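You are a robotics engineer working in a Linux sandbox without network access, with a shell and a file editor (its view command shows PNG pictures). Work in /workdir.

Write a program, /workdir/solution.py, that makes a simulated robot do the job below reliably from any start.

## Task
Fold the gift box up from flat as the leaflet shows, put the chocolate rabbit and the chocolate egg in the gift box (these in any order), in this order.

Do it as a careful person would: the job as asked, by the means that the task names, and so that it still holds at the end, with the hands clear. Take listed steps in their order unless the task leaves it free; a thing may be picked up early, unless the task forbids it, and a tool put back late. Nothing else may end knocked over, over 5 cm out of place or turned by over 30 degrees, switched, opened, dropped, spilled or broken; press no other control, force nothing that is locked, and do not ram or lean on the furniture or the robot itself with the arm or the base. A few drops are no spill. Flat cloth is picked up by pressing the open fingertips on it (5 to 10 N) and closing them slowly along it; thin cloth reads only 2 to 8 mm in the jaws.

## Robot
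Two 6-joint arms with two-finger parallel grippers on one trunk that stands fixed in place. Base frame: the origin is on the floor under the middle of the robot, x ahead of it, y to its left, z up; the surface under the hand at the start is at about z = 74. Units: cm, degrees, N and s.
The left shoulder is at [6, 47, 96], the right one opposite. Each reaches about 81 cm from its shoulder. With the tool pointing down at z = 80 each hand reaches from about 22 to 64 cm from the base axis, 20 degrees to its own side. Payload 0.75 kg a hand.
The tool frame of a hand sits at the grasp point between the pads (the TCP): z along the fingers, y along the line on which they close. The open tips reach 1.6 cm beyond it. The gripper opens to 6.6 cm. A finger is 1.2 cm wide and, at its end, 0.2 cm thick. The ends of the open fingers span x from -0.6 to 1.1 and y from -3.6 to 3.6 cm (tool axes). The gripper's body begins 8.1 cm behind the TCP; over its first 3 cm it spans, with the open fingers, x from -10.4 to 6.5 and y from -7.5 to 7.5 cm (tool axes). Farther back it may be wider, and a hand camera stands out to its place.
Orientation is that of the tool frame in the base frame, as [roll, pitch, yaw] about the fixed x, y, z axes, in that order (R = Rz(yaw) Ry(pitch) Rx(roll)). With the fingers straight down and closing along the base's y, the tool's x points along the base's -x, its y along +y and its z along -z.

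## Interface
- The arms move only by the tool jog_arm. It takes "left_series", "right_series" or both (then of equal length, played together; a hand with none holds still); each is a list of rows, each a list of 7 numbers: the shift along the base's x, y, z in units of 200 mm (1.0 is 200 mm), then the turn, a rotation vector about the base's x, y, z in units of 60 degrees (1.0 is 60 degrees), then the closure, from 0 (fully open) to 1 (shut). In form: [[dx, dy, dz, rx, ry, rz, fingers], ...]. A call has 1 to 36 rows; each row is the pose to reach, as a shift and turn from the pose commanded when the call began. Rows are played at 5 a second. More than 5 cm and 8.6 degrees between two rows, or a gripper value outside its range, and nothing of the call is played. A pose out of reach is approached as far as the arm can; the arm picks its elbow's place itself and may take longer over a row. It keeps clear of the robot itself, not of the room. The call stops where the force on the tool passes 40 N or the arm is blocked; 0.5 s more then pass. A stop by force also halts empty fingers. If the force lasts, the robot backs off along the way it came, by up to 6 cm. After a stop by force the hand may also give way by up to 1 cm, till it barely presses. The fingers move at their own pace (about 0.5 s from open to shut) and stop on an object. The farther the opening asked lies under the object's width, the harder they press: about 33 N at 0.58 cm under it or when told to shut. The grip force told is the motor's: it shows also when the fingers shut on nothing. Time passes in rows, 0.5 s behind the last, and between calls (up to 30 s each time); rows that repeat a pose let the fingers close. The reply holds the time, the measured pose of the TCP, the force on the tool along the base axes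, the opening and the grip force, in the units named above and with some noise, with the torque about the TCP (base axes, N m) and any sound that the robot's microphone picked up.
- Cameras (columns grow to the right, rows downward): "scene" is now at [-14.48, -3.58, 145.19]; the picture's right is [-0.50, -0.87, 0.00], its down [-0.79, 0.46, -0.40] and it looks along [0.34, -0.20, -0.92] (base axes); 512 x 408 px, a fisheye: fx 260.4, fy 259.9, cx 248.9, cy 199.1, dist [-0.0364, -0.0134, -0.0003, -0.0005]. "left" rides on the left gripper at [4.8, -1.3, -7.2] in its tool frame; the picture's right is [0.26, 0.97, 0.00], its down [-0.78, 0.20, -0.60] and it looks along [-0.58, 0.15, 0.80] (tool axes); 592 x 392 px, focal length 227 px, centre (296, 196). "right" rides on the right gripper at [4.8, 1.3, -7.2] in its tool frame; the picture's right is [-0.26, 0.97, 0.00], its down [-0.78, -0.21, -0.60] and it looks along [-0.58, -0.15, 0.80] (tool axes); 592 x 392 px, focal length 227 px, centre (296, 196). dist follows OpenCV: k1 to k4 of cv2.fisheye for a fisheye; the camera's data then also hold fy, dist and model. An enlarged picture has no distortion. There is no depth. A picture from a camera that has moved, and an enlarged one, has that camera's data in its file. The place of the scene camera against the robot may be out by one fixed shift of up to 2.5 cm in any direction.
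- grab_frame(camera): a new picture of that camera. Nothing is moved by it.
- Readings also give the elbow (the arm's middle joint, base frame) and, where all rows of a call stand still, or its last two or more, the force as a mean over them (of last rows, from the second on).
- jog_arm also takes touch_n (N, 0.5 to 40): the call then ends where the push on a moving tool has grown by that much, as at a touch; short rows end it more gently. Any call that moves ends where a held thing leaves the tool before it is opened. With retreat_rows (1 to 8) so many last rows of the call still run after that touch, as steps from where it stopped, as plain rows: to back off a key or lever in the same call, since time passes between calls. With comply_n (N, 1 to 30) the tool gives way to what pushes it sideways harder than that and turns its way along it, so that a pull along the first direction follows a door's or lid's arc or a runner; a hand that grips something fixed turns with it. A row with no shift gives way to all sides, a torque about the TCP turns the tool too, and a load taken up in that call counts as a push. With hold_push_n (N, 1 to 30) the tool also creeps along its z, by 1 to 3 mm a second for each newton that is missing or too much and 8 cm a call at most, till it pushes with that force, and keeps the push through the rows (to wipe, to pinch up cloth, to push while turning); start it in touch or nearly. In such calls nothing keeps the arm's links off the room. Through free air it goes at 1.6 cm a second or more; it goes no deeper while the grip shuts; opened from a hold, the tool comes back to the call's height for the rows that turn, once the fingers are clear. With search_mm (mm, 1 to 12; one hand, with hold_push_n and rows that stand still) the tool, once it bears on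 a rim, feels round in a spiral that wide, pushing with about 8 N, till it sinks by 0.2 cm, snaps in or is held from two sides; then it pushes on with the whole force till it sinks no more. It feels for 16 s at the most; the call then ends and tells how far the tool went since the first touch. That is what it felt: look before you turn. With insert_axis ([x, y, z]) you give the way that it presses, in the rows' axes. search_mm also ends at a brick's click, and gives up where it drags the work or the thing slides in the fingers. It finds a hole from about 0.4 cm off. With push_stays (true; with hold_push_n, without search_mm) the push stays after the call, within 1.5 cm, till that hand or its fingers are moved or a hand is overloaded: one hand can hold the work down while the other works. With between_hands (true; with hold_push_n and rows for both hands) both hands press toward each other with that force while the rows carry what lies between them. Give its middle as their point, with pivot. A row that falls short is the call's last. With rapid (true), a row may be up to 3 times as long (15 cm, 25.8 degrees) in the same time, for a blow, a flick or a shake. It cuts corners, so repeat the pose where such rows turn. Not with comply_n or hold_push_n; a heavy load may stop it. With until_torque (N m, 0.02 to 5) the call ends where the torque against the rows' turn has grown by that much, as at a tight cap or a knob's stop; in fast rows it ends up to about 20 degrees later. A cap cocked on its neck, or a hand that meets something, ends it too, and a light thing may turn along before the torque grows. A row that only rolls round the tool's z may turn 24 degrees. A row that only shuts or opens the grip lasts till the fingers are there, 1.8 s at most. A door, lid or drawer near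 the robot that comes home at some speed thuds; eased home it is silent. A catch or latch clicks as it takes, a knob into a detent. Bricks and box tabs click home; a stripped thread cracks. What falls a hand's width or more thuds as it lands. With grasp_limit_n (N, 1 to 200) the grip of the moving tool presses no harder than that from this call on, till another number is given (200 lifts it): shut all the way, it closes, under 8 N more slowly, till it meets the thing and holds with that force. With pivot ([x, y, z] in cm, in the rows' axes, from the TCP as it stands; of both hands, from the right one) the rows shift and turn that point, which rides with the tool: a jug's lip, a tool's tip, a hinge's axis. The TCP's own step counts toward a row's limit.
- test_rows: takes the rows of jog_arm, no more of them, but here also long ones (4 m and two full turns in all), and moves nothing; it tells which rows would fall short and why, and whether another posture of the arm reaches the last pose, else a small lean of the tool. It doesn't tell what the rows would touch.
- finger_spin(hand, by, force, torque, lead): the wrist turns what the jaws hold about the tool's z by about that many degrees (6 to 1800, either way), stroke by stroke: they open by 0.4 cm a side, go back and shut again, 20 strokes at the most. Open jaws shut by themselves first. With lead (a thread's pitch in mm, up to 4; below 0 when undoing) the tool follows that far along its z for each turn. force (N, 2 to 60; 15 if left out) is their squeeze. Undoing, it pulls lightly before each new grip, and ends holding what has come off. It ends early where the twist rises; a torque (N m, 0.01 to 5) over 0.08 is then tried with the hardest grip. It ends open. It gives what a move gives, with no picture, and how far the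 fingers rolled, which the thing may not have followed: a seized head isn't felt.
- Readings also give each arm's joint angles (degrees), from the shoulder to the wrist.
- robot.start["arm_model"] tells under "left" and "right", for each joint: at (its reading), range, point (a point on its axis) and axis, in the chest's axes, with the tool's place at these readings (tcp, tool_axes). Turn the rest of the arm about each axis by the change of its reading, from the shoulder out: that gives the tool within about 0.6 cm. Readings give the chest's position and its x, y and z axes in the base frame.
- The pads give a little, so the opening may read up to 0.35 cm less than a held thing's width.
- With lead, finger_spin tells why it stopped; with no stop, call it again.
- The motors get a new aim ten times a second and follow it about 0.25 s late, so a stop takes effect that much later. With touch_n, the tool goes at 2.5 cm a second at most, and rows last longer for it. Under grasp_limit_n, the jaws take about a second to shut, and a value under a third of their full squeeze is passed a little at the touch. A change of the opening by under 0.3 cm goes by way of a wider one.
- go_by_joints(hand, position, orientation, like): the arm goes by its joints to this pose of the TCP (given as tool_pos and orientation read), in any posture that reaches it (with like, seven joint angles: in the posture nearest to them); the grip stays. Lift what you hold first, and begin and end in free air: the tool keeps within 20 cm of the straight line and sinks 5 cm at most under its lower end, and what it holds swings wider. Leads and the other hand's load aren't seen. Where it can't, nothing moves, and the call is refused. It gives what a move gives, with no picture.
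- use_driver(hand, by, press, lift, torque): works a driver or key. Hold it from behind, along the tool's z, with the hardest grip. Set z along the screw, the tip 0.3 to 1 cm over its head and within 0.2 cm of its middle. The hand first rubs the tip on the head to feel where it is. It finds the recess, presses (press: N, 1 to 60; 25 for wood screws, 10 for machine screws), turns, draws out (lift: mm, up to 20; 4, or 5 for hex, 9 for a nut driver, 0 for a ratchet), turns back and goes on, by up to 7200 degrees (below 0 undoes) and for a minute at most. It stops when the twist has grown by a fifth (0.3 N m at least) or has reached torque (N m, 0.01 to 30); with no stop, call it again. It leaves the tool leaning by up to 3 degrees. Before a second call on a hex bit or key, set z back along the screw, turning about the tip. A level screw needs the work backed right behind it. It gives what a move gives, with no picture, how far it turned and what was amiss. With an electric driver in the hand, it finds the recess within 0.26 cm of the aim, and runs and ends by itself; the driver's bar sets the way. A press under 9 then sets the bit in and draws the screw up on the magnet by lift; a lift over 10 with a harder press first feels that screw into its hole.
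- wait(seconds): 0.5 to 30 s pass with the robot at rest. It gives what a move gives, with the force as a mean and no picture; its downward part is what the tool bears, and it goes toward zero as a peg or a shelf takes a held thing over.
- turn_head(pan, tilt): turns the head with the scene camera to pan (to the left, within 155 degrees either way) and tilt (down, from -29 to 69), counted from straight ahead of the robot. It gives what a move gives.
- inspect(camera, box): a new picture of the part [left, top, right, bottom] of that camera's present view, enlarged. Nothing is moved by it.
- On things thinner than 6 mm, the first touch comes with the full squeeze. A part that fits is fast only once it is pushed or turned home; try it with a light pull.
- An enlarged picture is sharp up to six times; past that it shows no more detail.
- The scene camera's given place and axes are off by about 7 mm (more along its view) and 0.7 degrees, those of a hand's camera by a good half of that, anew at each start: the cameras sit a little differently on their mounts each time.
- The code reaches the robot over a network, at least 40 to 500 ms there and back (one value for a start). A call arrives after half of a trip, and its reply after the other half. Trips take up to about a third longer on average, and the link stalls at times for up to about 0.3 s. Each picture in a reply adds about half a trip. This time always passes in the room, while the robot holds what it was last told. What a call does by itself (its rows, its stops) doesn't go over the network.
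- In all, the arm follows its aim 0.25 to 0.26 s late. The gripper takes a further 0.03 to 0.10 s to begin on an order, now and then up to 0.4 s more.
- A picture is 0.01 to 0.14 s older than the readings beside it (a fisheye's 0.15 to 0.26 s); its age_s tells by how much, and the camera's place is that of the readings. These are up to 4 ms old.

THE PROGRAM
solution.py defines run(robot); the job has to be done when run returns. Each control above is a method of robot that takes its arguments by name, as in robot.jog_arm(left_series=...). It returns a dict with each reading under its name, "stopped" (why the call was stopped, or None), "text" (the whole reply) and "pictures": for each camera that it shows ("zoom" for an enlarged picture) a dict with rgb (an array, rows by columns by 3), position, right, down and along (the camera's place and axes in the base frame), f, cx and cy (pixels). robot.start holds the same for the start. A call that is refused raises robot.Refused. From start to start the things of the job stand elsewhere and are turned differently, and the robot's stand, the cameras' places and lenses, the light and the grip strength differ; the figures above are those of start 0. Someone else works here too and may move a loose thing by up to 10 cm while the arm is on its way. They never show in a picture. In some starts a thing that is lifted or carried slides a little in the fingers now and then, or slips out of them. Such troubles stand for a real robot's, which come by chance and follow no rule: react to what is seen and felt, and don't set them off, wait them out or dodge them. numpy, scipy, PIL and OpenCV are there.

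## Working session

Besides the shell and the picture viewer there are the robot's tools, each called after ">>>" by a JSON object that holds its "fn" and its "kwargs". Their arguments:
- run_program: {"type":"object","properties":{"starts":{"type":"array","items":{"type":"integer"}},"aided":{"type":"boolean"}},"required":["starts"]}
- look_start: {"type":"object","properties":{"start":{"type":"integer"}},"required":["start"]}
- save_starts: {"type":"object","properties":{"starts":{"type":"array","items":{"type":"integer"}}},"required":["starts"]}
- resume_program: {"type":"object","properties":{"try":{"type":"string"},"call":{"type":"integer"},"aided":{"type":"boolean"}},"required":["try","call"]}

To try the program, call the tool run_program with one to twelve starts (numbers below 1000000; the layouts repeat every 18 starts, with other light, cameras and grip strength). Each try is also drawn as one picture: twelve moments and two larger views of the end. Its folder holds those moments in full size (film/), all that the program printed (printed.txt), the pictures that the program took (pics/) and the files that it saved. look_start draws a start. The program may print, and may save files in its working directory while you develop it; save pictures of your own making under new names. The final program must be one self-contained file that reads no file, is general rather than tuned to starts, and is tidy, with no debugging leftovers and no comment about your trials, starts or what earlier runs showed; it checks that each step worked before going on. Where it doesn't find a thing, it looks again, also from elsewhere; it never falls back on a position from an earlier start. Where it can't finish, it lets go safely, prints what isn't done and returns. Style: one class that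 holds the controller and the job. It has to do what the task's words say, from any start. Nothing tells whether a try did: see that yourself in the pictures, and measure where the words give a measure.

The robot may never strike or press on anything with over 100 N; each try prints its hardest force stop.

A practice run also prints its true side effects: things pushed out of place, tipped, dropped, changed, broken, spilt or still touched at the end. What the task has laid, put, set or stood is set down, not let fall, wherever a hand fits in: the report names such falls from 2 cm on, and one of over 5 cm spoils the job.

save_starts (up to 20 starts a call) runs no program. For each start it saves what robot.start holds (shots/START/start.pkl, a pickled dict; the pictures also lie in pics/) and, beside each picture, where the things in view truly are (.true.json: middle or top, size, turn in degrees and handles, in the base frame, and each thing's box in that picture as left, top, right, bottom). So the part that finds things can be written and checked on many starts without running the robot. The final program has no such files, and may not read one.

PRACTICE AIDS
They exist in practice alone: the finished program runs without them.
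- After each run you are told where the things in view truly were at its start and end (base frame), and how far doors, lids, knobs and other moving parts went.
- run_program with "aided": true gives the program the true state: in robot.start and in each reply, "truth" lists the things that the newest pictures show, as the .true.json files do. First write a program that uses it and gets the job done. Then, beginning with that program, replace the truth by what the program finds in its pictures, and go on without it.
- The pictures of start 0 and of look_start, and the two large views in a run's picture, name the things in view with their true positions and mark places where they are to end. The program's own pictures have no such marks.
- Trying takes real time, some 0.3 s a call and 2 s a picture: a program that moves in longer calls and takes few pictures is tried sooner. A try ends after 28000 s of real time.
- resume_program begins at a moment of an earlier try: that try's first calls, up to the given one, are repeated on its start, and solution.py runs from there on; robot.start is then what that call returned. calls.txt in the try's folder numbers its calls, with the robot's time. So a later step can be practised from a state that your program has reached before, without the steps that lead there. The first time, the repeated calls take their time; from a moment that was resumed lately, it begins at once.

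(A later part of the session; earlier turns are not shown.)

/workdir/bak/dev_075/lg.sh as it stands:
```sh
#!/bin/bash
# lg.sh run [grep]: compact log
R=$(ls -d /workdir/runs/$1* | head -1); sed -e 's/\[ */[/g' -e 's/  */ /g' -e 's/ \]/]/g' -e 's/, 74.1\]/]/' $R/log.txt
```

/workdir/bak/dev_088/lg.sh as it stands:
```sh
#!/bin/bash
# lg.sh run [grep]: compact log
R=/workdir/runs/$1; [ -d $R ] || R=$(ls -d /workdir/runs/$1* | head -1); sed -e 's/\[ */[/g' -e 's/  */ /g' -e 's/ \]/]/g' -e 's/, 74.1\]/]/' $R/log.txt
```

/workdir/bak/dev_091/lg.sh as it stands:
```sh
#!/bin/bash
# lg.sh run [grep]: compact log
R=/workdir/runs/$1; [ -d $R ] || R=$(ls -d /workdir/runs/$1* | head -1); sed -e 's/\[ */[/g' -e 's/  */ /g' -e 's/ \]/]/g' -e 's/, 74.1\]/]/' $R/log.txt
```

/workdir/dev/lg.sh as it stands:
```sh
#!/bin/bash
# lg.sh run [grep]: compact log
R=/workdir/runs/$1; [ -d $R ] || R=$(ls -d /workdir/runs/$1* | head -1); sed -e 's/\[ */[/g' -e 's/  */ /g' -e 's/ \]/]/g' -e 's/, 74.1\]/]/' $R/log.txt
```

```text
truly, at the start (base frame, cm): gift box middle [32.4, -12.6, 74.1], turned -84.0 degrees; chocolate rabbit middle [29.6, 19.2, 77.9], turned 104.0 degrees; gift box inside top [32.8, -12.6, 74.3], turned -84.0 degrees; chocolate egg middle [32.9, -35.3, 75.5], turned -23.0 degrees; gift box left wall top middle [30.8, 1.8, 74.1], turned to 0.0 degrees (shut 90.0, open 0.0); gift box left inner wall middle [30.5, 4.5, 74.1], turned to 0.0 degrees (shut 90.0, open 0.0); gift box left back ear middle [39.5, -0.1, 74.1], turned to 0.0 degrees (shut 90.0, open 0.0); gift box left outer wall middle [31.1, -0.9, 74.1], turned to 0.0 degrees (shut 90.0, open 0.0); gift box right inner wall middle [34.3, -29.7, 74.1], turned to 0.0 degrees (shut 90.0, open 0.0); gift box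 right back ear middle [42.1, -23.3, 74.1], turned to 0.0 degrees (shut 90.0, open 0.0); leaflet middle [57.3, -1.2, 87.3], turned -92.0 degrees; gift box right wall top middle [34.0, -27.0, 74.1], turned to 0.0 degrees (shut 90.0, open 0.0); gift box left front ear middle [22.7, -1.9, 74.1], turned to 0.0 degrees (shut 90.0, open 0.0); gift box right outer wall middle [33.7, -24.3, 74.1], turned to 0.0 degrees (shut 90.0, open 0.0); gift box back wall middle [40.9, -11.7, 74.1], turned to -0.0 degrees (shut 90.0, open 0.0); gift box front wall middle [23.9, -13.6, 74.1], turned to 0.0 degrees (shut 90.0, open 0.0)
truly, at the end (base frame, cm): gift box middle [35.4, 0.4, 74.1], turned -90.0 degrees; chocolate rabbit middle [35.6, 5.2, 78.2], turned 174.0 degrees; gift box inside top [35.8, 0.4, 74.3], turned -90.0 degrees; chocolate egg middle [35.7, -4.5, 75.8], turned -87.0 degrees; gift box left wall top middle [35.4, 9.5, 79.0], turned to 83.9 degrees (shut 90.0, open 0.0); gift box right wall top middle [35.4, -8.6, 79.0], turned to 83.9 degrees (shut 90.0, open 0.0); gift box left outer wall middle [35.4, 9.8, 76.6], turned to 89.4 degrees (shut 90.0, open 0.0); gift box left front ear middle [31.9, 9.5, 76.6], turned to 89.5 degrees (shut 90.0, open 0.0); gift box left inner wall middle [35.4, 9.1, 76.7], turned to 95.2 degrees (shut 90.0, open 0.0); gift box right outer wall middle [35.4, -8.9, 76.6], turned to 89.4 degrees (shut 90.0, open 0.0); gift box right front ear middle [31.8, -8.6, 76.6], turned to 89.5 degrees (shut 90.0, open 0.0); gift box right inner wall middle [35.4, -8.2, 76.7], turned to 95.2 degrees (shut 90.0, open 0.0)
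truly, parts that move: gift box left wall top turns from 90 (shut) to 0 (open) degrees: 0 at the start, 0 to 145.9 on the way, 83.9 at the end; gift box left inner wall turns from 90 (shut) to 0 (open) degrees: 0 at the start, 0 to 109.3 on the way, 95.2 at the end; gift box left back ear turns from 90 (shut) to 0 (open) degrees: 0 at the start, -34.8 to 167 on the way, 89.5 at the end; gift box left outer wall turns from 90 (shut) to 0 (open) degrees: 0 at the start, -0.1 to 90.5 on the way, 89.4 at the end; gift box right inner wall turns from 90 (shut) to 0 (open) degrees: 0 at the start, 0 to 109.4 on the way, 95.2 at the end; gift box right back ear turns from 90 (shut) to 0 (open) degrees: 0 at the start, -34.8 to 167.1 on the way, 89.5 at the end; gift box right wall top turns from 90 (shut) to 0 (open) degrees: 0 at the start, 0 to 147.5 on the way, 83.9 at the end; gift box left front ear turns from 90 (shut) to 0 (open) degrees: 0 at the start, -28.9 to 159.5 on the way, 89.5 at the end
Done: the box is folded and latched, and both chocolates are in it.

start 77: the program ran to its end; ended at 1120 s after 571 calls; force stops 0; side effects: none; picture: runs/092_start77/film.png
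truly, at the start (base frame, cm): gift box middle [41.2, -9.0, 74.1], turned 87.0 degrees; chocolate rabbit middle [46.2, 23.3, 77.9], turned 114.0 degrees; gift box inside top [40.8, -9.0, 74.3], turned 87.0 degrees; chocolate egg middle [31.0, -27.6, 75.5], turned 93.0 degrees; gift box right back ear middle [33.4, 3.2, 74.1], turned to 0.0 degrees (shut 90.0, open 0.0); gift box right wall top middle [41.9, 5.5, 74.1], turned to 0.0 degrees (shut 90.0, open 0.0); gift box right inner wall middle [42.1, 8.2, 74.1], turned to 0.0 degrees (shut 90.0, open 0.0); gift box right outer wall middle [41.8, 2.8, 74.1], turned to 0.0 degrees (shut 90.0, open 0.0); gift box back wall middle [32.6, -8.5, 74.1], turned to 0.0 degrees (shut 90.0, open 0.0); gift box right front ear middle [50.2, 2.2, 74.1], turned to 0.0 degrees (shut 90.0, open 0.0); gift box left back ear middle [32.1, -20.2, 74.1], turned to 0.0 degrees (shut 90.0, open 0.0); gift box left inner wall middle [40.2, -26.1, 74.1], turned to 0.0 degrees (shut 90.0, open 0.0); gift box front wall middle [49.7, -9.4, 74.1], turned to 0.0 degrees (shut 90.0, open 0.0); gift box left wall top middle [40.4, -23.4, 74.1], turned to 0.0 degrees (shut 90.0, open 0.0); gift box left outer wall middle [40.5, -20.7, 74.1], turned to 0.0 degrees (shut 90.0, open 0.0); gift box left front ear middle [48.9, -21.1, 74.1], turned to 0.0 degrees (shut 90.0, open 0.0)
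truly, at the end (base frame, cm): gift box middle [36.5, 1.7, 74.1], turned 92.0 degrees; chocolate rabbit middle [35.8, 5.4, 78.2], turned -170.0 degrees; gift box inside top [36.1, 1.7, 74.3], turned 92.0 degrees; chocolate egg middle [36.6, -3.1, 75.8], turned 94.0 degrees; gift box right wall top middle [36.2, 10.7, 79.0], turned to 84.5 degrees (shut 90.0, open 0.0); gift box right outer wall middle [36.2, 11.1, 76.6], turned to 89.4 degrees (shut 90.0, open 0.0); gift box right back ear middle [32.6, 10.6, 76.6], turned to 89.5 degrees (shut 90.0, open 0.0); gift box right inner wall middle [36.2, 10.4, 76.7], turned to 94.6 degrees (shut 90.0, open 0.0); gift box left wall top middle [36.8, -7.3, 79.0], turned to 85.2 degrees (shut 90.0, open 0.0); gift box left back ear middle [33.2, -7.4, 76.6], turned to 89.5 degrees (shut 90.0, open 0.0); gift box left outer wall middle [36.8, -7.6, 76.6], turned to 89.4 degrees (shut 90.0, open 0.0); gift box left inner wall middle [36.8, -6.9, 76.7], turned to 94.0 degrees (shut 90.0, open 0.0)
truly, parts that move: gift box right back ear turns from 90 (shut) to 0 (open) degrees: 0 at the start, -23.2 to 161.7 on the way, 89.5 at the end; gift box right wall top turns from 90 (shut) to 0 (open) degrees: 0 at the start, 0 to 154.4 on the way, 84.5 at the end; gift box right inner wall turns from 90 (shut) to 0 (open) degrees: 0 at the start, -4.5 to 108.9 on the way, 94.6 at the end; gift box right outer wall turns from 90 (shut) to 0 (open) degrees: 0 at the start, -0.2 to 90.6 on the way, 89.4 at the end; gift box back wall turns from 90 (shut) to 0 (open) degrees: 0 at the start, 0 to 144.4 on the way, 86.1 at the end; gift box right front ear turns from 90 (shut) to 0 (open) degrees: 0 at the start, -16.7 to 165.9 on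 the way, 89.5 at the end; gift box left back ear turns from 90 (shut) to 0 (open) degrees: 0 at the start, -23.2 to 161.3 on the way, 89.5 at the end; gift box left inner wall turns from 90 (shut) to 0 (open) degrees: 0 at the start, 0 to 108.7 on the way, 94 at the end
Done: the box is folded and latched, and both chocolates are in it.

start 79: the program ran to its end; ended at 1119 s after 604 calls; force stops 1, the hardest at 40 N; side effects: none; picture: runs/092_start79/film.png
truly, at the start (base frame, cm): gift box middle [37.8, 1.4, 74.1], turned -105.0 degrees; chocolate rabbit middle [35.1, 25.2, 77.9], turned 94.0 degrees; gift box inside top [38.2, 1.3, 74.3], turned -105.0 degrees; chocolate egg middle [36.0, -30.3, 75.5], turned -23.0 degrees; gift box right wall top middle [34.0, -12.6, 74.1], turned to 0.0 degrees (shut 90.0, open 0.0); gift box right inner wall middle [33.3, -15.1, 74.1], turned to 0.0 degrees (shut 90.0, open 0.0); gift box right outer wall middle [34.7, -9.9, 74.1], turned to 0.0 degrees (shut 90.0, open 0.0); gift box left front ear middle [32.8, 14.9, 74.1], turned to 0.0 degrees (shut 90.0, open 0.0); gift box right front ear middle [26.6, -7.6, 74.1], turned to 0.0 degrees (shut 90.0, open 0.0); gift box right back ear middle [42.8, -12.1, 74.1], turned to 0.0 degrees (shut 90.0, open 0.0); gift box left outer wall middle [40.9, 12.7, 74.1], turned to 0.0 degrees (shut 90.0, open 0.0); gift box left wall top middle [41.7, 15.4, 74.1], turned to 0.0 degrees (shut 90.0, open 0.0); gift box left inner wall middle [42.4, 18.0, 74.1], turned to 0.0 degrees (shut 90.0, open 0.0); gift box front wall middle [29.6, 3.7, 74.1], turned to 0.0 degrees (shut 90.0, open 0.0); gift box back wall middle [46.1, -0.9, 74.1], turned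 to -0.0 degrees (shut 90.0, open 0.0); gift box left back ear middle [49.0, 10.4, 74.1], turned to 0.0 degrees (shut 90.0, open 0.0)
truly, at the end (base frame, cm): gift box middle [36.7, 2.0, 74.1], turned -90.0 degrees; chocolate rabbit middle [37.0, 6.9, 78.2], turned 174.0 degrees; gift box inside top [37.1, 2.0, 74.3], turned -90.0 degrees; chocolate egg middle [36.8, -2.9, 75.8], turned -87.0 degrees; gift box left wall top middle [36.8, 11.1, 79.0], turned to 86.8 degrees (shut 90.0, open 0.0); gift box left outer wall middle [36.8, 11.4, 76.6], turned to 89.4 degrees (shut 90.0, open 0.0); gift box left front ear middle [33.2, 11.1, 76.6], turned to 89.5 degrees (shut 90.0, open 0.0); gift box left inner wall middle [36.8, 10.7, 76.6], turned to 92.3 degrees (shut 90.0, open 0.0); gift box right wall top middle [36.7, -7.0, 79.0], turned to 82.2 degrees (shut 90.0, open 0.0); gift box right outer wall middle [36.7, -7.3, 76.6], turned to 89.4 degrees (shut 90.0, open 0.0); gift box right front ear middle [33.1, -6.9, 76.6], turned to 89.5 degrees (shut 90.0, open 0.0); gift box right inner wall middle [36.7, -6.6, 76.7], turned to 96.9 degrees (shut 90.0, open 0.0)
truly, parts that move: gift box right wall top turns from 90 (shut) to 0 (open) degrees: 0 at the start, 0 to 153.9 on the way, 82.2 at the end; gift box right inner wall turns from 90 (shut) to 0 (open) degrees: 0 at the start, 0 to 110.6 on the way, 96.9 at the end; gift box right outer wall turns from 90 (shut) to 0 (open) degrees: 0 at the start, -1.9 to 90.5 on the way, 89.4 at the end; gift box left front ear turns from 90 (shut) to 0 (open) degrees: 0 at the start, -22.5 to 163.1 on the way, 89.5 at the end; gift box right front ear turns from 90 (shut) to 0 (open) degrees: 0 at the start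, -22.5 to 163.4 on the way, 89.5 at the end; gift box right back ear turns from 90 (shut) to 0 (open) degrees: 0 at the start, -61.5 to 162.9 on the way, 89.5 at the end; gift box left outer wall turns from 90 (shut) to 0 (open) degrees: 0 at the start, -0.1 to 90.6 on the way, 89.4 at the end; gift box left wall top turns from 90 (shut) to 0 (open) degrees: 0 at the start, -0.1 to 152.4 on the way, 86.8 at the end
trying again: stopped in row 3 (right hand): the force on the tool passed its limit at 40 N (the readings are from after the stop); the commanded pose is now the measured one
Done: the box is folded and latched, and both chocolates are in it.

start 80: the program ran to its end; ended at 1698 s after 942 calls; force stops 0; side effects: none; picture: runs/092_start80/film.png
truly, at the start (base frame, cm): gift box middle [36.4, -4.1, 74.1], turned 53.0 degrees; chocolate rabbit middle [59.9, 17.3, 77.9], turned -30.0 degrees; gift box inside top [36.1, -3.9, 74.3], turned 53.0 degrees; chocolate egg middle [49.3, -38.0, 75.5], turned -99.0 degrees; boxwood ball middle [39.5, 83.0, 78.6], turned -90.0 degrees; boxwood ball middle [44.7, 83.0, 78.6], turned -90.0 degrees; wooden egg middle [30.3, 80.0, 76.4], turned -90.0 degrees; boxwood ball middle [49.9, 83.0, 78.6], turned -90.0 degrees; wooden carrot middle [39.5, 89.0, 78.5], turned -90.0 degrees; wooden egg middle [30.3, 87.0, 76.4], turned -90.0 degrees; gift box left front ear middle [36.1, -18.5, 74.1], turned to 0.0 degrees (shut 90.0, open 0.0); wooden carrot middle [44.7, 89.0, 78.5], turned -90.0 degrees; boxwood ball middle [55.1, 83.0, 78.6], turned -90.0 degrees; pick block middle [47.3, 86.0, 75.3], turned -90.0 degrees; gift box left inner wall middle [26.1, -17.8, 74.1], turned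 to 0.0 degrees (shut 90.0, open 0.0); gift box left wall top middle [27.7, -15.7, 74.1], turned to 0.0 degrees (shut 90.0, open 0.0)
truly, at the end (base frame, cm): gift box middle [36.4, -4.1, 74.1], turned 53.0 degrees; chocolate rabbit middle [59.9, 17.3, 77.9], turned -30.0 degrees; gift box inside top [36.1, -3.9, 74.3], turned 53.0 degrees; chocolate egg middle [49.3, -38.0, 75.5], turned -99.0 degrees; gift box left front ear middle [36.1, -18.5, 74.1], turned to 0.0 degrees (shut 90.0, open 0.0); gift box left outer wall middle [29.3, -13.5, 74.1], turned to 0.0 degrees (shut 90.0, open 0.0); gift box left wall top middle [27.7, -15.7, 74.1], turned to 0.0 degrees (shut 90.0, open 0.0); gift box left inner wall middle [26.1, -17.8, 74.1], turned to 0.0 degrees (shut 90.0, open 0.0); gift box front wall middle [43.2, -9.3, 74.1], turned to 0.0 degrees (shut 90.0, open 0.0); gift box right back ear middle [36.7, 10.3, 74.1], turned to 0.0 degrees (shut 90.0, open 0.0); gift box left back ear middle [22.6, -8.4, 74.1], turned to 0.0 degrees (shut 90.0, open 0.0); gift box right inner wall middle [46.7, 9.6, 74.1], turned to 0.0 degrees (shut 90.0, open 0.0); gift box back wall middle [29.6, 1.0, 74.1], turned to 0.0 degrees (shut 90.0, open 0.0); gift box right wall top middle [45.1, 7.5, 74.1], turned to 0.0 degrees (shut 90.0, open 0.0); gift box right outer wall middle [43.5, 5.3, 74.1], turned to 0.0 degrees (shut 90.0, open 0.0); gift box right front ear middle [50.2, 0.1, 74.1], turned to 0.0 degrees (shut 90.0, open 0.0)
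truly, parts that move: gift box left front ear turns from 90 (shut) to 0 (open) degrees: 0 at the start, 0 to 0 on the way, 0 at the end; gift box left inner wall turns from 90 (shut) to 0 (open) degrees: 0 at the start, 0 to 0 on the way, 0 at the end; gift box left wall top turns from 90 (shut) to 0 (open) degrees: 0 at the start, 0 to 0 on the way, 0 at the end; gift box left outer wall turns from 90 (shut) to 0 (open) degrees: 0 at the start, 0 to 0 on the way, 0 at the end; gift box front wall turns from 90 (shut) to 0 (open) degrees: 0 at the start, 0 to 0 on the way, 0 at the end; gift box right back ear turns from 90 (shut) to 0 (open) degrees: 0 at the start, 0 to 0 on the way, 0 at the end; gift box right inner wall turns from 90 (shut) to 0 (open) degrees: 0 at the start, 0 to 0 on the way, 0 at the end; gift box left back ear turns from 90 (shut) to 0 (open) degrees: 0 at the start, 0 to 0 on the way, 0 at the end
nd does not reach that far
trying again: the left hand does not reach that far
trying again: the left hand does not reach that far
trying again: the left hand does not reach that far
trying again: it did not work in 4 tries
trying again: the left hand does not reach that far
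trying again: the left hand does not reach that far
trying again: the left hand does not reach that far
trying again: the left hand does not reach that far
trying again: it did not work in 4 tries
trying again: the left hand does not reach that far
trying again: the left hand does not reach that far
trying again: the left hand does not reach that far
trying again: the left hand does not reach that far
trying again: it did not work in 4 tries
trying again: the left hand does not reach that far
trying again: the left hand does not reach that far
trying again: the left hand does not reach that far
trying again: the left hand does not reach that far
trying again: it did not work in 4 tries
Could not raise the long walls: it did not work in 5 tries.
trying again: the left hand does not reach that far
trying again: the left hand does not reach that far
trying again: the left hand does not reach that far
trying again: the left hand does not reach that far
trying again: it did not work in 4 tries
trying again: the left hand does not reach that far
trying again: the left hand does not reach that far
trying again: the left hand does not reach that far
trying again: the left hand does not reach that far
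trying again: it did not work in 4 tries
trying again: the left hand does not reach that far
trying again: the left hand does not reach that far
trying again: the left hand does not reach that far
trying again: the left hand does not reach that far
trying again: it did not work in 4 tries
trying again: the left hand does not reach that far
trying again: the left hand does not reach that far
trying again: the left hand does not reach that far
trying again: the left hand does not reach that far
trying again: it did not work in 4 tries
trying again: the left hand does not reach that far
trying again: the left hand does not reach that far
trying again: the left hand does not reach that far
trying again: the left hand does not reach that far
trying again: it did not work in 4 tries
Could not raise the long walls: it did not work in 5 tries.
Not done: raise the long walls; fold the ears in; fold and latch the left end; fold and latch the right end; put the egg into the box; put the rabbit into the box.

start 82: the program ran to its end; ended at 1054 s after 548 calls; force stops 0; side effects: none; picture: runs/092_start82/film.png
truly, at the start (base frame, cm): gift box middle [38.2, -5.5, 74.1], turned -82.0 degrees; chocolate rabbit middle [43.1, 25.9, 77.9], turned 82.0 degrees; gift box inside top [38.5, -5.5, 74.3], turned -82.0 degrees; chocolate egg middle [37.1, -33.2, 75.5], turned 15.0 degrees; gift box right inner wall middle [40.5, -22.5, 74.1], turned to 0.0 degrees (shut 90.0, open 0.0); gift box right front ear middle [31.4, -18.2, 74.1], turned to 0.0 degrees (shut 90.0, open 0.0); gift box right wall top middle [40.1, -19.9, 74.1], turned to 0.0 degrees (shut 90.0, open 0.0); gift box right outer wall middle [39.7, -17.2, 74.1], turned to 0.0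 degrees (shut 90.0, open 0.0); gift box left wall top middle [36.2, 8.8, 74.1], turned to 0.0 degrees (shut 90.0, open 0.0); gift box left inner wall middle [35.8, 11.5, 74.1], turned to 0.0 degrees (shut 90.0, open 0.0); gift box left outer wall middle [36.6, 6.1, 74.1], turned to 0.0 degrees (shut 90.0, open 0.0); gift box right back ear middle [48.1, -16.0, 74.1], turned to 0.0 degrees (shut 90.0, open 0.0); gift box left front ear middle [28.2, 4.9, 74.1], turned to 0.0 degrees (shut 90.0, open 0.0); gift box front wall middle [29.7, -6.7, 74.1], turned to 0.0 degrees (shut 90.0, open 0.0); gift box left back ear middle [44.9, 7.2, 74.1], turned to 0.0 degrees (shut 90.0, open 0.0); gift box back wall middle [46.6, -4.4, 74.1], turned to 0.0 degrees (shut 90.0, open 0.0)
truly, at the end (base frame, cm): gift box middle [35.7, 0.6, 74.1], turned -90.0 degrees; chocolate rabbit middle [36.1, 4.1, 78.2], turned -7.0 degrees; gift box inside top [36.1, 0.6, 74.3], turned -90.0 degrees; chocolate egg middle [35.4, -2.8, 75.8], turned 93.0 degrees; gift box left wall top middle [35.7, 9.7, 79.0], turned to 83.0 degrees (shut 90.0, open 0.0); gift box right wall top middle [35.7, -8.4, 79.0], turned to 84.2 degrees (shut 90.0, open 0.0); gift box left outer wall middle [35.7, 10.0, 76.6], turned to 89.4 degrees (shut 90.0, open 0.0); gift box left front ear middle [32.1, 9.6, 76.6], turned to 89.5 degrees (shut 90.0, open 0.0); gift box left inner wall middle [35.7, 9.3, 76.7], turned to 96.0 degrees (shut 90.0, open 0.0); gift box right outer wall middle [35.7, -8.7, 76.6], turned to 89.4 degrees (shut 90.0, open 0.0); gift box right front ear middle [32.2, -8.4, 76.6], turned to 89.5 degrees (shut 90.0, open 0.0); gift box right inner wall middle [35.7, -8.0, 76.7], turned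 to 94.9 degrees (shut 90.0, open 0.0)
truly, parts that move: gift box right inner wall turns from 90 (shut) to 0 (open) degrees: 0 at the start, -1.8 to 108.2 on the way, 94.9 at the end; gift box right front ear turns from 90 (shut) to 0 (open) degrees: 0 at the start, -28.9 to 163 on the way, 89.5 at the end; gift box right wall top turns from 90 (shut) to 0 (open) degrees: 0 at the start, 0 to 156.8 on the way, 84.2 at the end; gift box right outer wall turns from 90 (shut) to 0 (open) degrees: 0 at the start, -0.3 to 90.6 on the way, 89.4 at the end; gift box left wall top turns from 90 (shut) to 0 (open) degrees: 0 at the start, 0 to 149.8 on the way, 83 at the end; gift box left inner wall turns from 90 (shut) to 0 (open) degrees: 0 at the start, -1.3 to 108.3 on the way, 96 at the end; gift box left outer wall turns from 90 (shut) to 0 (open) degrees: 0 at the start, -0.1 to 90.5 on the way, 89.4 at the end; gift box right back ear turns from 90 (shut) to 0 (open) degrees: 0 at the start, -29.9 to 166.2 on the way, 89.5 at the end
Done: the box is folded and latched, and both chocolates are in it.

start 83: the program ran to its end; ended at 1095 s after 571 calls; force stops 0; side effects: none; picture: runs/092_start83/film.png
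truly, at the start (base frame, cm): gift box middle [36.3, -4.0, 74.1], turned 93.0 degrees; chocolate rabbit middle [30.2, 28.7, 77.9], turned -92.0 degrees; gift box inside top [35.9, -4.0, 74.3], turned 93.0 degrees; chocolate egg middle [33.7, -31.8, 75.5], turned -149.0 degrees; gift box left inner wall middle [37.1, -21.2, 74.1], turned to 0.0 degrees (shut 90.0, open 0.0); gift box left wall top middle [37.0, -18.5, 74.1], turned to 0.0 degrees (shut 90.0, open 0.0); gift box left front ear middle [45.2, -15.3, 74.1], turned to 0.0 degrees (shut 90.0, open 0.0); gift box left outer wall middle [36.8, -15.8, 74.1], turned to 0.0 degrees (shut 90.0, open 0.0); gift box right inner wall middle [35.5, 13.1, 74.1], turned to 0.0 degrees (shut 90.0, open 0.0); gift box right wall top middle [35.6, 10.4, 74.1], turned to 0.0 degrees (shut 90.0, open 0.0); gift box right outer wall middle [35.7, 7.7, 74.1], turned to 0.0 degrees (shut 90.0, open 0.0); gift box right back ear middle [27.3, 7.3, 74.1], turned to 0.0 degrees (shut 90.0, open 0.0); gift box left back ear middle [28.4, -16.1, 74.1], turned to 0.0 degrees (shut 90.0, open 0.0); gift box right front ear middle [44.1, 8.0, 74.1], turned to 0.0 degrees (shut 90.0, open 0.0); gift box front wall middle [44.8, -3.6, 74.1], turned to 0.0 degrees (shut 90.0, open 0.0); gift box back wall middle [27.7, -4.4, 74.1], turned to 0.0 degrees (shut 90.0, open 0.0)
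truly, at the end (base frame, cm): gift box middle [35.4, 1.1, 74.1], turned 90.0 degrees; chocolate rabbit middle [35.4, 5.8, 78.2], turned 2.0 degrees; gift box inside top [35.0, 1.1, 74.3], turned 90.0 degrees; chocolate egg middle [35.5, -2.3, 75.8], turned -89.0 degrees; gift box right wall top middle [35.4, 10.1, 79.0], turned to 83.5 degrees (shut 90.0, open 0.0); gift box right outer wall middle [35.4, 10.4, 76.6], turned to 89.4 degrees (shut 90.0, open 0.0); gift box right back ear middle [31.9, 10.1, 76.5], turned to 89.5 degrees (shut 90.0, open 0.0); gift box left wall top middle [35.4, -7.9, 79.0], turned to 82.4 degrees (shut 90.0, open 0.0); gift box right inner wall middle [35.4, 9.7, 76.7], turned to 95.6 degrees (shut 90.0, open 0.0); gift box left outer wall middle [35.4, -8.3, 76.6], turned to 89.4 degrees (shut 90.0, open 0.0); gift box left back ear middle [31.8, -7.9, 76.5], turned to 89.5 degrees (shut 90.0, open 0.0); gift box left inner wall middle [35.4, -7.6, 76.7], turned to 96.6 degrees (shut 90.0, open 0.0)
truly, parts that move: gift box left inner wall turns from 90 (shut) to 0 (open) degrees: 0 at the start, -3.8 to 107.9 on the way, 96.6 at the end; gift box left wall top turns from 90 (shut) to 0 (open) degrees: 0 at the start, 0 to 157 on the way, 82.4 at the end; gift box left front ear turns from 90 (shut) to 0 (open) degrees: 0 at the start, -30.2 to 167.1 on the way, 89.5 at the end; gift box left outer wall turns from 90 (shut) to 0 (open) degrees: 0 at the start, -0.2 to 90.6 on the way, 89.4 at the end; gift box right inner wall turns from 90 (shut) to 0 (open) degrees: 0 at the start, -1.1 to 107.3 on the way, 95.6 at the end; gift box right wall top turns from 90 (shut) to 0 (open) degrees: 0 at the start, 0 to 154.8 on the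 way, 83.5 at the end; gift box right outer wall turns from 90 (shut) to 0 (open) degrees: 0 at the start, -0.1 to 90.5 on the way, 89.4 at the end; gift box right back ear turns from 90 (shut) to 0 (open) degrees: 0 at the start, -43.8 to 161.7 on the way, 89.5 at the end
Done: the box is folded and latched, and both chocolates are in it.

start 86: the program ran to its end; ended at 1335 s after 624 calls; force stops 2, the hardest at 40 N; side effects: none; picture: runs/092_start86/film.png
truly, at the start (base frame, cm): gift box middle [43.8, -4.4, 74.1], turned 83.0 degrees; chocolate rabbit middle [27.4, 16.7, 77.9], turned 79.0 degrees; gift box inside top [43.4, -4.4, 74.3], turned 83.0 degrees; chocolate egg middle [37.5, -36.8, 75.5], turned -167.0 degrees; gift box left inner wall middle [41.6, -21.5, 74.1], turned to 0.0 degrees (shut 90.0, open 0.0); gift box left wall top middle [42.0, -18.8, 74.1], turned to 0.0 degrees (shut 90.0, open 0.0); gift box left front ear middle [50.7, -17.1, 74.1], turned to 0.0 degrees (shut 90.0, open 0.0); gift box right back ear middle [37.0, 8.2, 74.1], turned to 0.0 degrees (shut 90.0, open 0.0); gift box left outer wall middle [42.3, -16.1, 74.1], turned to 0.0 degrees (shut 90.0, open 0.0); gift box back wall middle [35.3, -3.3, 74.1], turned to 0.0 degrees (shut 90.0, open 0.0); gift box right outer wall middle [45.3, 7.2, 74.1], turned to 0.0 degrees (shut 90.0, open 0.0); gift box left back ear middle [34.0, -14.9, 74.1], turned to 0.0 degrees (shut 90.0, open 0.0); gift box right wall top middle [45.7, 9.9, 74.1], turned to 0.0 degrees (shut 90.0, open 0.0); gift box right inner wall middle [46.0, 12.6, 74.1], turned to 0.0 degrees (shut 90.0, open 0.0); glue stick middle [71.8, -53.5, 78.8], turned -70.0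 degrees; gift box front wall middle [52.3, -5.5, 74.1], turned to 0.0 degrees (shut 90.0, open 0.0)
truly, at the end (base frame, cm): gift box middle [35.9, 1.0, 74.1], turned 85.0 degrees; chocolate rabbit middle [36.5, 4.2, 78.2], turned -14.0 degrees; gift box inside top [35.5, 1.0, 74.3], turned 85.0 degrees; chocolate egg middle [35.2, -2.5, 75.8], turned -99.0 degrees; gift box right wall top middle [36.8, 10.0, 79.0], turned to 84.3 degrees (shut 90.0, open 0.0); gift box left wall top middle [35.1, -8.0, 79.0], turned to 82.0 degrees (shut 90.0, open 0.0); gift box right outer wall middle [36.8, 10.3, 76.6], turned to 89.4 degrees (shut 90.0, open 0.0); gift box left outer wall middle [35.1, -8.3, 76.6], turned to 89.4 degrees (shut 90.0, open 0.0); gift box right inner wall middle [36.7, 9.6, 76.7], turned to 94.8 degrees (shut 90.0, open 0.0); gift box left inner wall middle [35.2, -7.6, 76.7], turned to 97.0 degrees (shut 90.0, open 0.0); gift box left back ear middle [31.6, -7.7, 76.6], turned to 89.5 degrees (shut 90.0, open 0.0)
truly, parts that move: gift box left inner wall turns from 90 (shut) to 0 (open) degrees: 0 at the start, -6.1 to 108.7 on the way, 97 at the end; gift box left wall top turns from 90 (shut) to 0 (open) degrees: 0 at the start, 0 to 157 on the way, 82 at the end; gift box left front ear turns from 90 (shut) to 0 (open) degrees: 0 at the start, -40.4 to 165.2 on the way, 89.5 at the end; gift box right back ear turns from 90 (shut) to 0 (open) degrees: 0 at the start, -33.4 to 166.6 on the way, 89.5 at the end; gift box left outer wall turns from 90 (shut) to 0 (open) degrees: 0 at the start, -0.2 to 90.6 on the way, 89.4 at the end; gift box back wall turns from 90 (shut) to 0 (open) degrees: 0 at the start, 0 to 147.8 on the way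, 87.3 at the end; gift box right outer wall turns from 90 (shut) to 0 (open) degrees: 0 at the start, -0.1 to 90.7 on the way, 89.4 at the end; gift box left back ear turns from 90 (shut) to 0 (open) degrees: 0 at the start, -33.4 to 163.8 on the way, 89.5 at the end
trying again: stopped in row 2 (right hand): the force on the tool passed its limit at 40 N (the readings are from after the stop); the commanded pose is now the measured one
trying again: stopped in row 5 (right hand): the force on the tool passed its limit at 40 N (the readings are from after the stop); the commanded pose is now the measured one
Done: the box is folded and latched, and both chocolates are in it.

start 87: the program ran to its end; ended at 1026 s after 558 calls; force stops 0; side effects: none; picture: runs/092_start87/film.png
truly, at the start (base frame, cm): gift box middle [39.2, -5.1, 74.1], turned -104.0 degrees; chocolate rabbit middle [32.7, 19.0, 77.9], turned 143.0 degrees; gift box inside top [39.6, -5.2, 74.3], turned -104.0 degrees; chocolate egg middle [31.1, -34.5, 75.5], turned 109.0 degrees; gift box left front ear middle [33.7, 8.3, 74.1], turned to 0.0 degrees (shut 90.0, open 0.0); gift box left outer wall middle [41.9, 6.4, 74.1], turned to 0.0 degrees (shut 90.0, open 0.0); gift box left wall top middle [42.6, 9.0, 74.1], turned to 0.0 degrees (shut 90.0, open 0.0); gift box left inner wall middle [43.2, 11.6, 74.1], turned to 0.0 degrees (shut 90.0, open 0.0); gift box front wall middle [30.8, -3.0, 74.1], turned to 0.0 degrees (shut 90.0, open 0.0); gift box left back ear middle [50.1, 4.3, 74.1], turned to 0.0 degrees (shut 90.0, open 0.0); gift box back wall middle [47.5, -7.1, 74.1], turned to 0.0 degrees (shut 90.0, open 0.0); gift box right front ear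 middle [28.2, -14.4, 74.1], turned to 0.0 degrees (shut 90.0, open 0.0); gift box right outer wall middle [36.4, -16.5, 74.1], turned to 0.0 degrees (shut 90.0, open 0.0); gift box right inner wall middle [35.1, -21.8, 74.1], turned to 0.0 degrees (shut 90.0, open 0.0); gift box right wall top middle [35.8, -19.1, 74.1], turned to 0.0 degrees (shut 90.0, open 0.0); gift box right back ear middle [44.6, -18.4, 74.1], turned to 0.0 degrees (shut 90.0, open 0.0)
truly, at the end (base frame, cm): gift box middle [35.9, 0.7, 74.1], turned -91.0 degrees; chocolate rabbit middle [36.5, 5.8, 78.2], turned 176.0 degrees; gift box inside top [36.3, 0.6, 74.3], turned -91.0 degrees; chocolate egg middle [35.8, -3.7, 75.8], turned 90.0 degrees; gift box left wall top middle [36.1, 9.7, 79.0], turned to 86.9 degrees (shut 90.0, open 0.0); gift box left outer wall middle [36.1, 10.0, 76.6], turned to 89.4 degrees (shut 90.0, open 0.0); gift box right wall top middle [35.7, -8.4, 79.0], turned to 83.0 degrees (shut 90.0, open 0.0); gift box left front ear middle [32.5, 9.7, 76.6], turned to 89.5 degrees (shut 90.0, open 0.0); gift box left inner wall middle [36.1, 9.3, 76.6], turned to 92.2 degrees (shut 90.0, open 0.0); gift box right outer wall middle [35.7, -8.7, 76.6], turned to 89.4 degrees (shut 90.0, open 0.0); gift box right front ear middle [32.2, -8.3, 76.6], turned to 89.5 degrees (shut 90.0, open 0.0); gift box right inner wall middle [35.7, -8.0, 76.7], turned to 96.1 degrees (shut 90.0, open 0.0)
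truly, parts that move: gift box left front ear turns from 90 (shut) to 0 (open) degrees: 0 at the start, -28.8 to 160.8 on the way, 89.5 at the end; gift box left outer wall turns from 90 (shut) to 0 (open) degrees: 0 at the start, -0.9 to 90.6 on the way, 89.4 at the end; gift box left wall top turns from 90 (shut) to 0 (open) degrees: 0 at the start, 0 to 149.9 on the way, 86.9 at the end; gift box left inner wall turns from 90 (shut) to 0 (open) degrees: 0 at the start, 0 to 94.5 on the way, 92.2 at the end; gift box front wall turns from 90 (shut) to 0 (open) degrees: 0 at the start, 0 to 146.9 on the way, 86.8 at the end; gift box left back ear turns from 90 (shut) to 0 (open) degrees: 0 at the start, -41.5 to 166 on the way, 89.5 at the end; gift box back wall turns from 90 (shut) to 0 (open) degrees: 0 at the start, 0 to 149.9 on the way, 86.5 at the end; gift box right front ear turns from 90 (shut) to 0 (open) degrees: 0 at the start, -28.8 to 163.8 on the way, 89.5 at the end
Done: the box is folded and latched, and both chocolates are in it.

start 89: the program ran to its end; ended at 1415 s after 627 calls; force stops 0; side effects: none; picture: runs/092_start89/film.png
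truly, at the start (base frame, cm): gift box middle [36.3, 0.4, 74.1], turned -71.0 degrees; chocolate rabbit middle [39.2, 32.3, 77.9], turned 11.0 degrees; gift box inside top [36.7, 0.5, 74.3], turned -71.0 degrees; chocolate egg middle [33.7, -41.1, 75.5], turned 172.0 degrees; gift box right inner wall middle [42.0, -15.8, 74.1], turned to 0.0 degrees (shut 90.0, open 0.0); gift box right front ear middle [32.2, -13.4, 74.1], turned to 0.0 degrees (shut 90.0, open 0.0); gift box right wall top middle [41.1, -13.3, 74.1], turned to 0.0 degrees (shut 90.0, open 0.0); gift box right outer wall middle [40.2, -10.7, 74.1], turned to 0.0 degrees (shut 90.0, open 0.0); gift box left wall top middle [31.5, 14.1, 74.1], turned to 0.0 degrees (shut 90.0, open 0.0); gift box left outer wall middle [32.4, 11.5, 74.1], turned to 0.0 degrees (shut 90.0, open 0.0); gift box left inner wall middle [30.6, 16.6, 74.1], turned to 0.0 degrees (shut 90.0, open 0.0); gift box left back ear middle [40.4, 14.2, 74.1], turned to 0.0 degrees (shut 90.0, open 0.0); leaflet middle [60.9, -16.0, 87.3], turned -88.0 degrees; gift box left front ear middle [24.5, 8.6, 74.1], turned to 0.0 degrees (shut 90.0, open 0.0); gift box right back ear middle [48.1, -7.9, 74.1], turned to 0.0 degrees (shut 90.0, open 0.0); gift box front wall middle [28.2, -2.4, 74.1], turned to 0.0 degrees (shut 90.0, open 0.0)
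truly, at the end (base frame, cm): gift box middle [36.3, 1.2, 74.1], turned -89.0 degrees; chocolate rabbit middle [35.9, 5.1, 78.2], turned 1.0 degrees; gift box inside top [36.7, 1.2, 74.3], turned -89.0 degrees; chocolate egg middle [36.2, -2.7, 75.8], turned 92.0 degrees; gift box left wall top middle [36.1, 10.2, 79.0], turned to 82.6 degrees (shut 90.0, open 0.0); gift box left outer wall middle [36.1, 10.6, 76.6], turned to 89.4 degrees (shut 90.0, open 0.0); gift box right wall top middle [36.5, -7.8, 79.0], turned to 82.3 degrees (shut 90.0, open 0.0); gift box left inner wall middle [36.1, 9.9, 76.7], turned to 96.5 degrees (shut 90.0, open 0.0); gift box right outer wall middle [36.5, -8.1, 76.6], turned to 89.4 degrees (shut 90.0, open 0.0); gift box right front ear middle [33.0, -7.9, 76.5], turned to 89.5 degrees (shut 90.0, open 0.0); leaflet middle [60.9, -16.0, 87.3], turned -88.0 degrees; gift box right inner wall middle [36.5, -7.4, 76.7], turned to 96.7 degrees (shut 90.0, open 0.0); gift box right back ear middle [40.1, -7.7, 76.6], turned to 89.5 degrees (shut 90.0, open 0.0)
truly, parts that move: gift box right inner wall turns from 90 (shut) to 0 (open) degrees: 0 at the start, -3.9 to 108.6 on the way, 96.7 at the end; gift box right front ear turns from 90 (shut) to 0 (open) degrees: 0 at the start, -47.4 to 159.9 on the way, 89.5 at the end; gift box right wall top turns from 90 (shut) to 0 (open) degrees: 0 at the start, -0.1 to 155.2 on the way, 82.3 at the end; gift box right outer wall turns from 90 (shut) to 0 (open) degrees: 0 at the start, -0.2 to 90.7 on the way, 89.4 at the end; gift box left wall top turns from 90 (shut) to 0 (open) degrees: 0 at the start, 0 to 153 on the way, 82.6 at the end; gift box left outer wall turns from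 90 (shut) to 0 (open) degrees: 0 at the start, -0.1 to 90.9 on the way, 89.4 at the end; gift box left inner wall turns from 90 (shut) to 0 (open) degrees: 0 at the start, -0.3 to 108.9 on the way, 96.5 at the end; gift box left back ear turns from 90 (shut) to 0 (open) degrees: 0 at the start, -37.8 to 165.4 on the way, 89.5 at the end
trying again: a hand fell short of its pose
Done: the box is folded and latched, and both chocolates are in it.
```

```bash
cd /workdir; dev/lg.sh 092_start80 | cut -c1-170 | grep -v "^#[0-9]* [lr]\[.* w[0-9.]*$" | head -50; cp -r dev bak/dev_092
```

```text
== survey[] #0
#1 l[-1. 67.6 29.2] e[-0. 0. 0.2] F9 w6.6 egg=[49.3, -38.0, 75.5]-99,0 rabbit=[59.9, 17.3, 77.9]-30,0 box=[36.4, -4.1]53,0
#6 look [36.7 -7.] -36.8 scale 1.003 err [0.3 -2.9] 0.2 
#7 look [36.5 -6.9] -36.8 scale 1.000 err [0.1 -2.8] 0.2 
== calibrate[] #8
#17 look [36.5 -6.9] -36.8 scale 1.000 err [0.1 -2.8] 0.2 
#26 look [36.5 -6.9] -36.8 scale 1.000 err [0.1 -2.8] 0.2 
#28 egg unseen true [49.3, -38.0] -99.0
#29 egg r0 [48.9 -37.5] y171 m0.05 true [49.3, -38.0] -99.0
#31 rabbit r0 [59.3 16.9] y329 m0.07 true [59.9, 17.3] -30.0
#33 look [36.3 -4.2] -36.8 scale 1.000 err [-0.1 -0.1] 0.2 
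#34 egg r0 [48.9 -37.6] y170 m0.05 true [49.3, -38.0] -99.0
#34 rabbit r0 [59.3 16.9] y326 m0.08 true [59.9, 17.3] -30.0
== park['rabbit'] #34
#36 rabbit r0 [59.4 16.9] y329 m0.07 true [59.9, 17.3] -30.0
== pick['rabbit'] #36
 grasp 1 [-10. 0.] spin 59 turn 0 score 0.8
ERR pick the left hand does not reach that far
ERR park the left hand does not reach that far
== back_off[] #36
#46 rabbit r0 [59.4 17.] y330 m0.07 true [59.9, 17.3] -30.0
== park['rabbit'] #46
#48 rabbit r0 [59.4 17.] y329 m0.07 true [59.9, 17.3] -30.0
== pick['rabbit'] #48
 grasp 1 [-10. 0.] spin 59 turn 0 score 0.8
ERR pick the left hand does not reach that far
ERR park the left hand does not reach that far
== back_off[] #48
#58 rabbit r0 [59.4 17.] y330 m0.07 true [59.9, 17.3] -30.0
== park['rabbit'] #58
#60 rabbit r0 [59.4 17.] y330 m0.07 true [59.9, 17.3] -30.0
== pick['rabbit'] #60
 grasp 1 [-10. 0.] spin 60 turn 0 score 0.8
ERR pick the left hand does not reach that far
ERR park the left hand does not reach that far
== back_off[] #60
#70 rabbit r0 [59.4 17.] y329 m0.07 true [59.9, 17.3] -30.0
== park['rabbit'] #70
#72 rabbit r0 [59.4 17.] y330 m0.07 true [59.9, 17.3] -30.0
== pick['rabbit'] #72
 grasp 1 [-10. 0.] spin 60 turn 0 score 0.8
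ERR pick the left hand does not reach that far
ERR park the left hand does not reach that far
== back_off[] #72
#82 rabbit r0 [59.4 17.] y329 m0.07 true [59.9, 17.3] -30.0
== back_off[] #82
#92 look [36.3 -4.2] -36.8 scale 1.000 err [-0.1 -0.1] 0.2 
 folds w2 w0 e0 e0 f0 f5 e0 e15 e30 e0
#93 egg r0 [48.9 -37.6] y171 m0.12 true [49.3, -38.0] -99.0
#93 rabbit r0 [59.3 16.9] y327 m0.08 true [59.9, 17.3] -30.0
```

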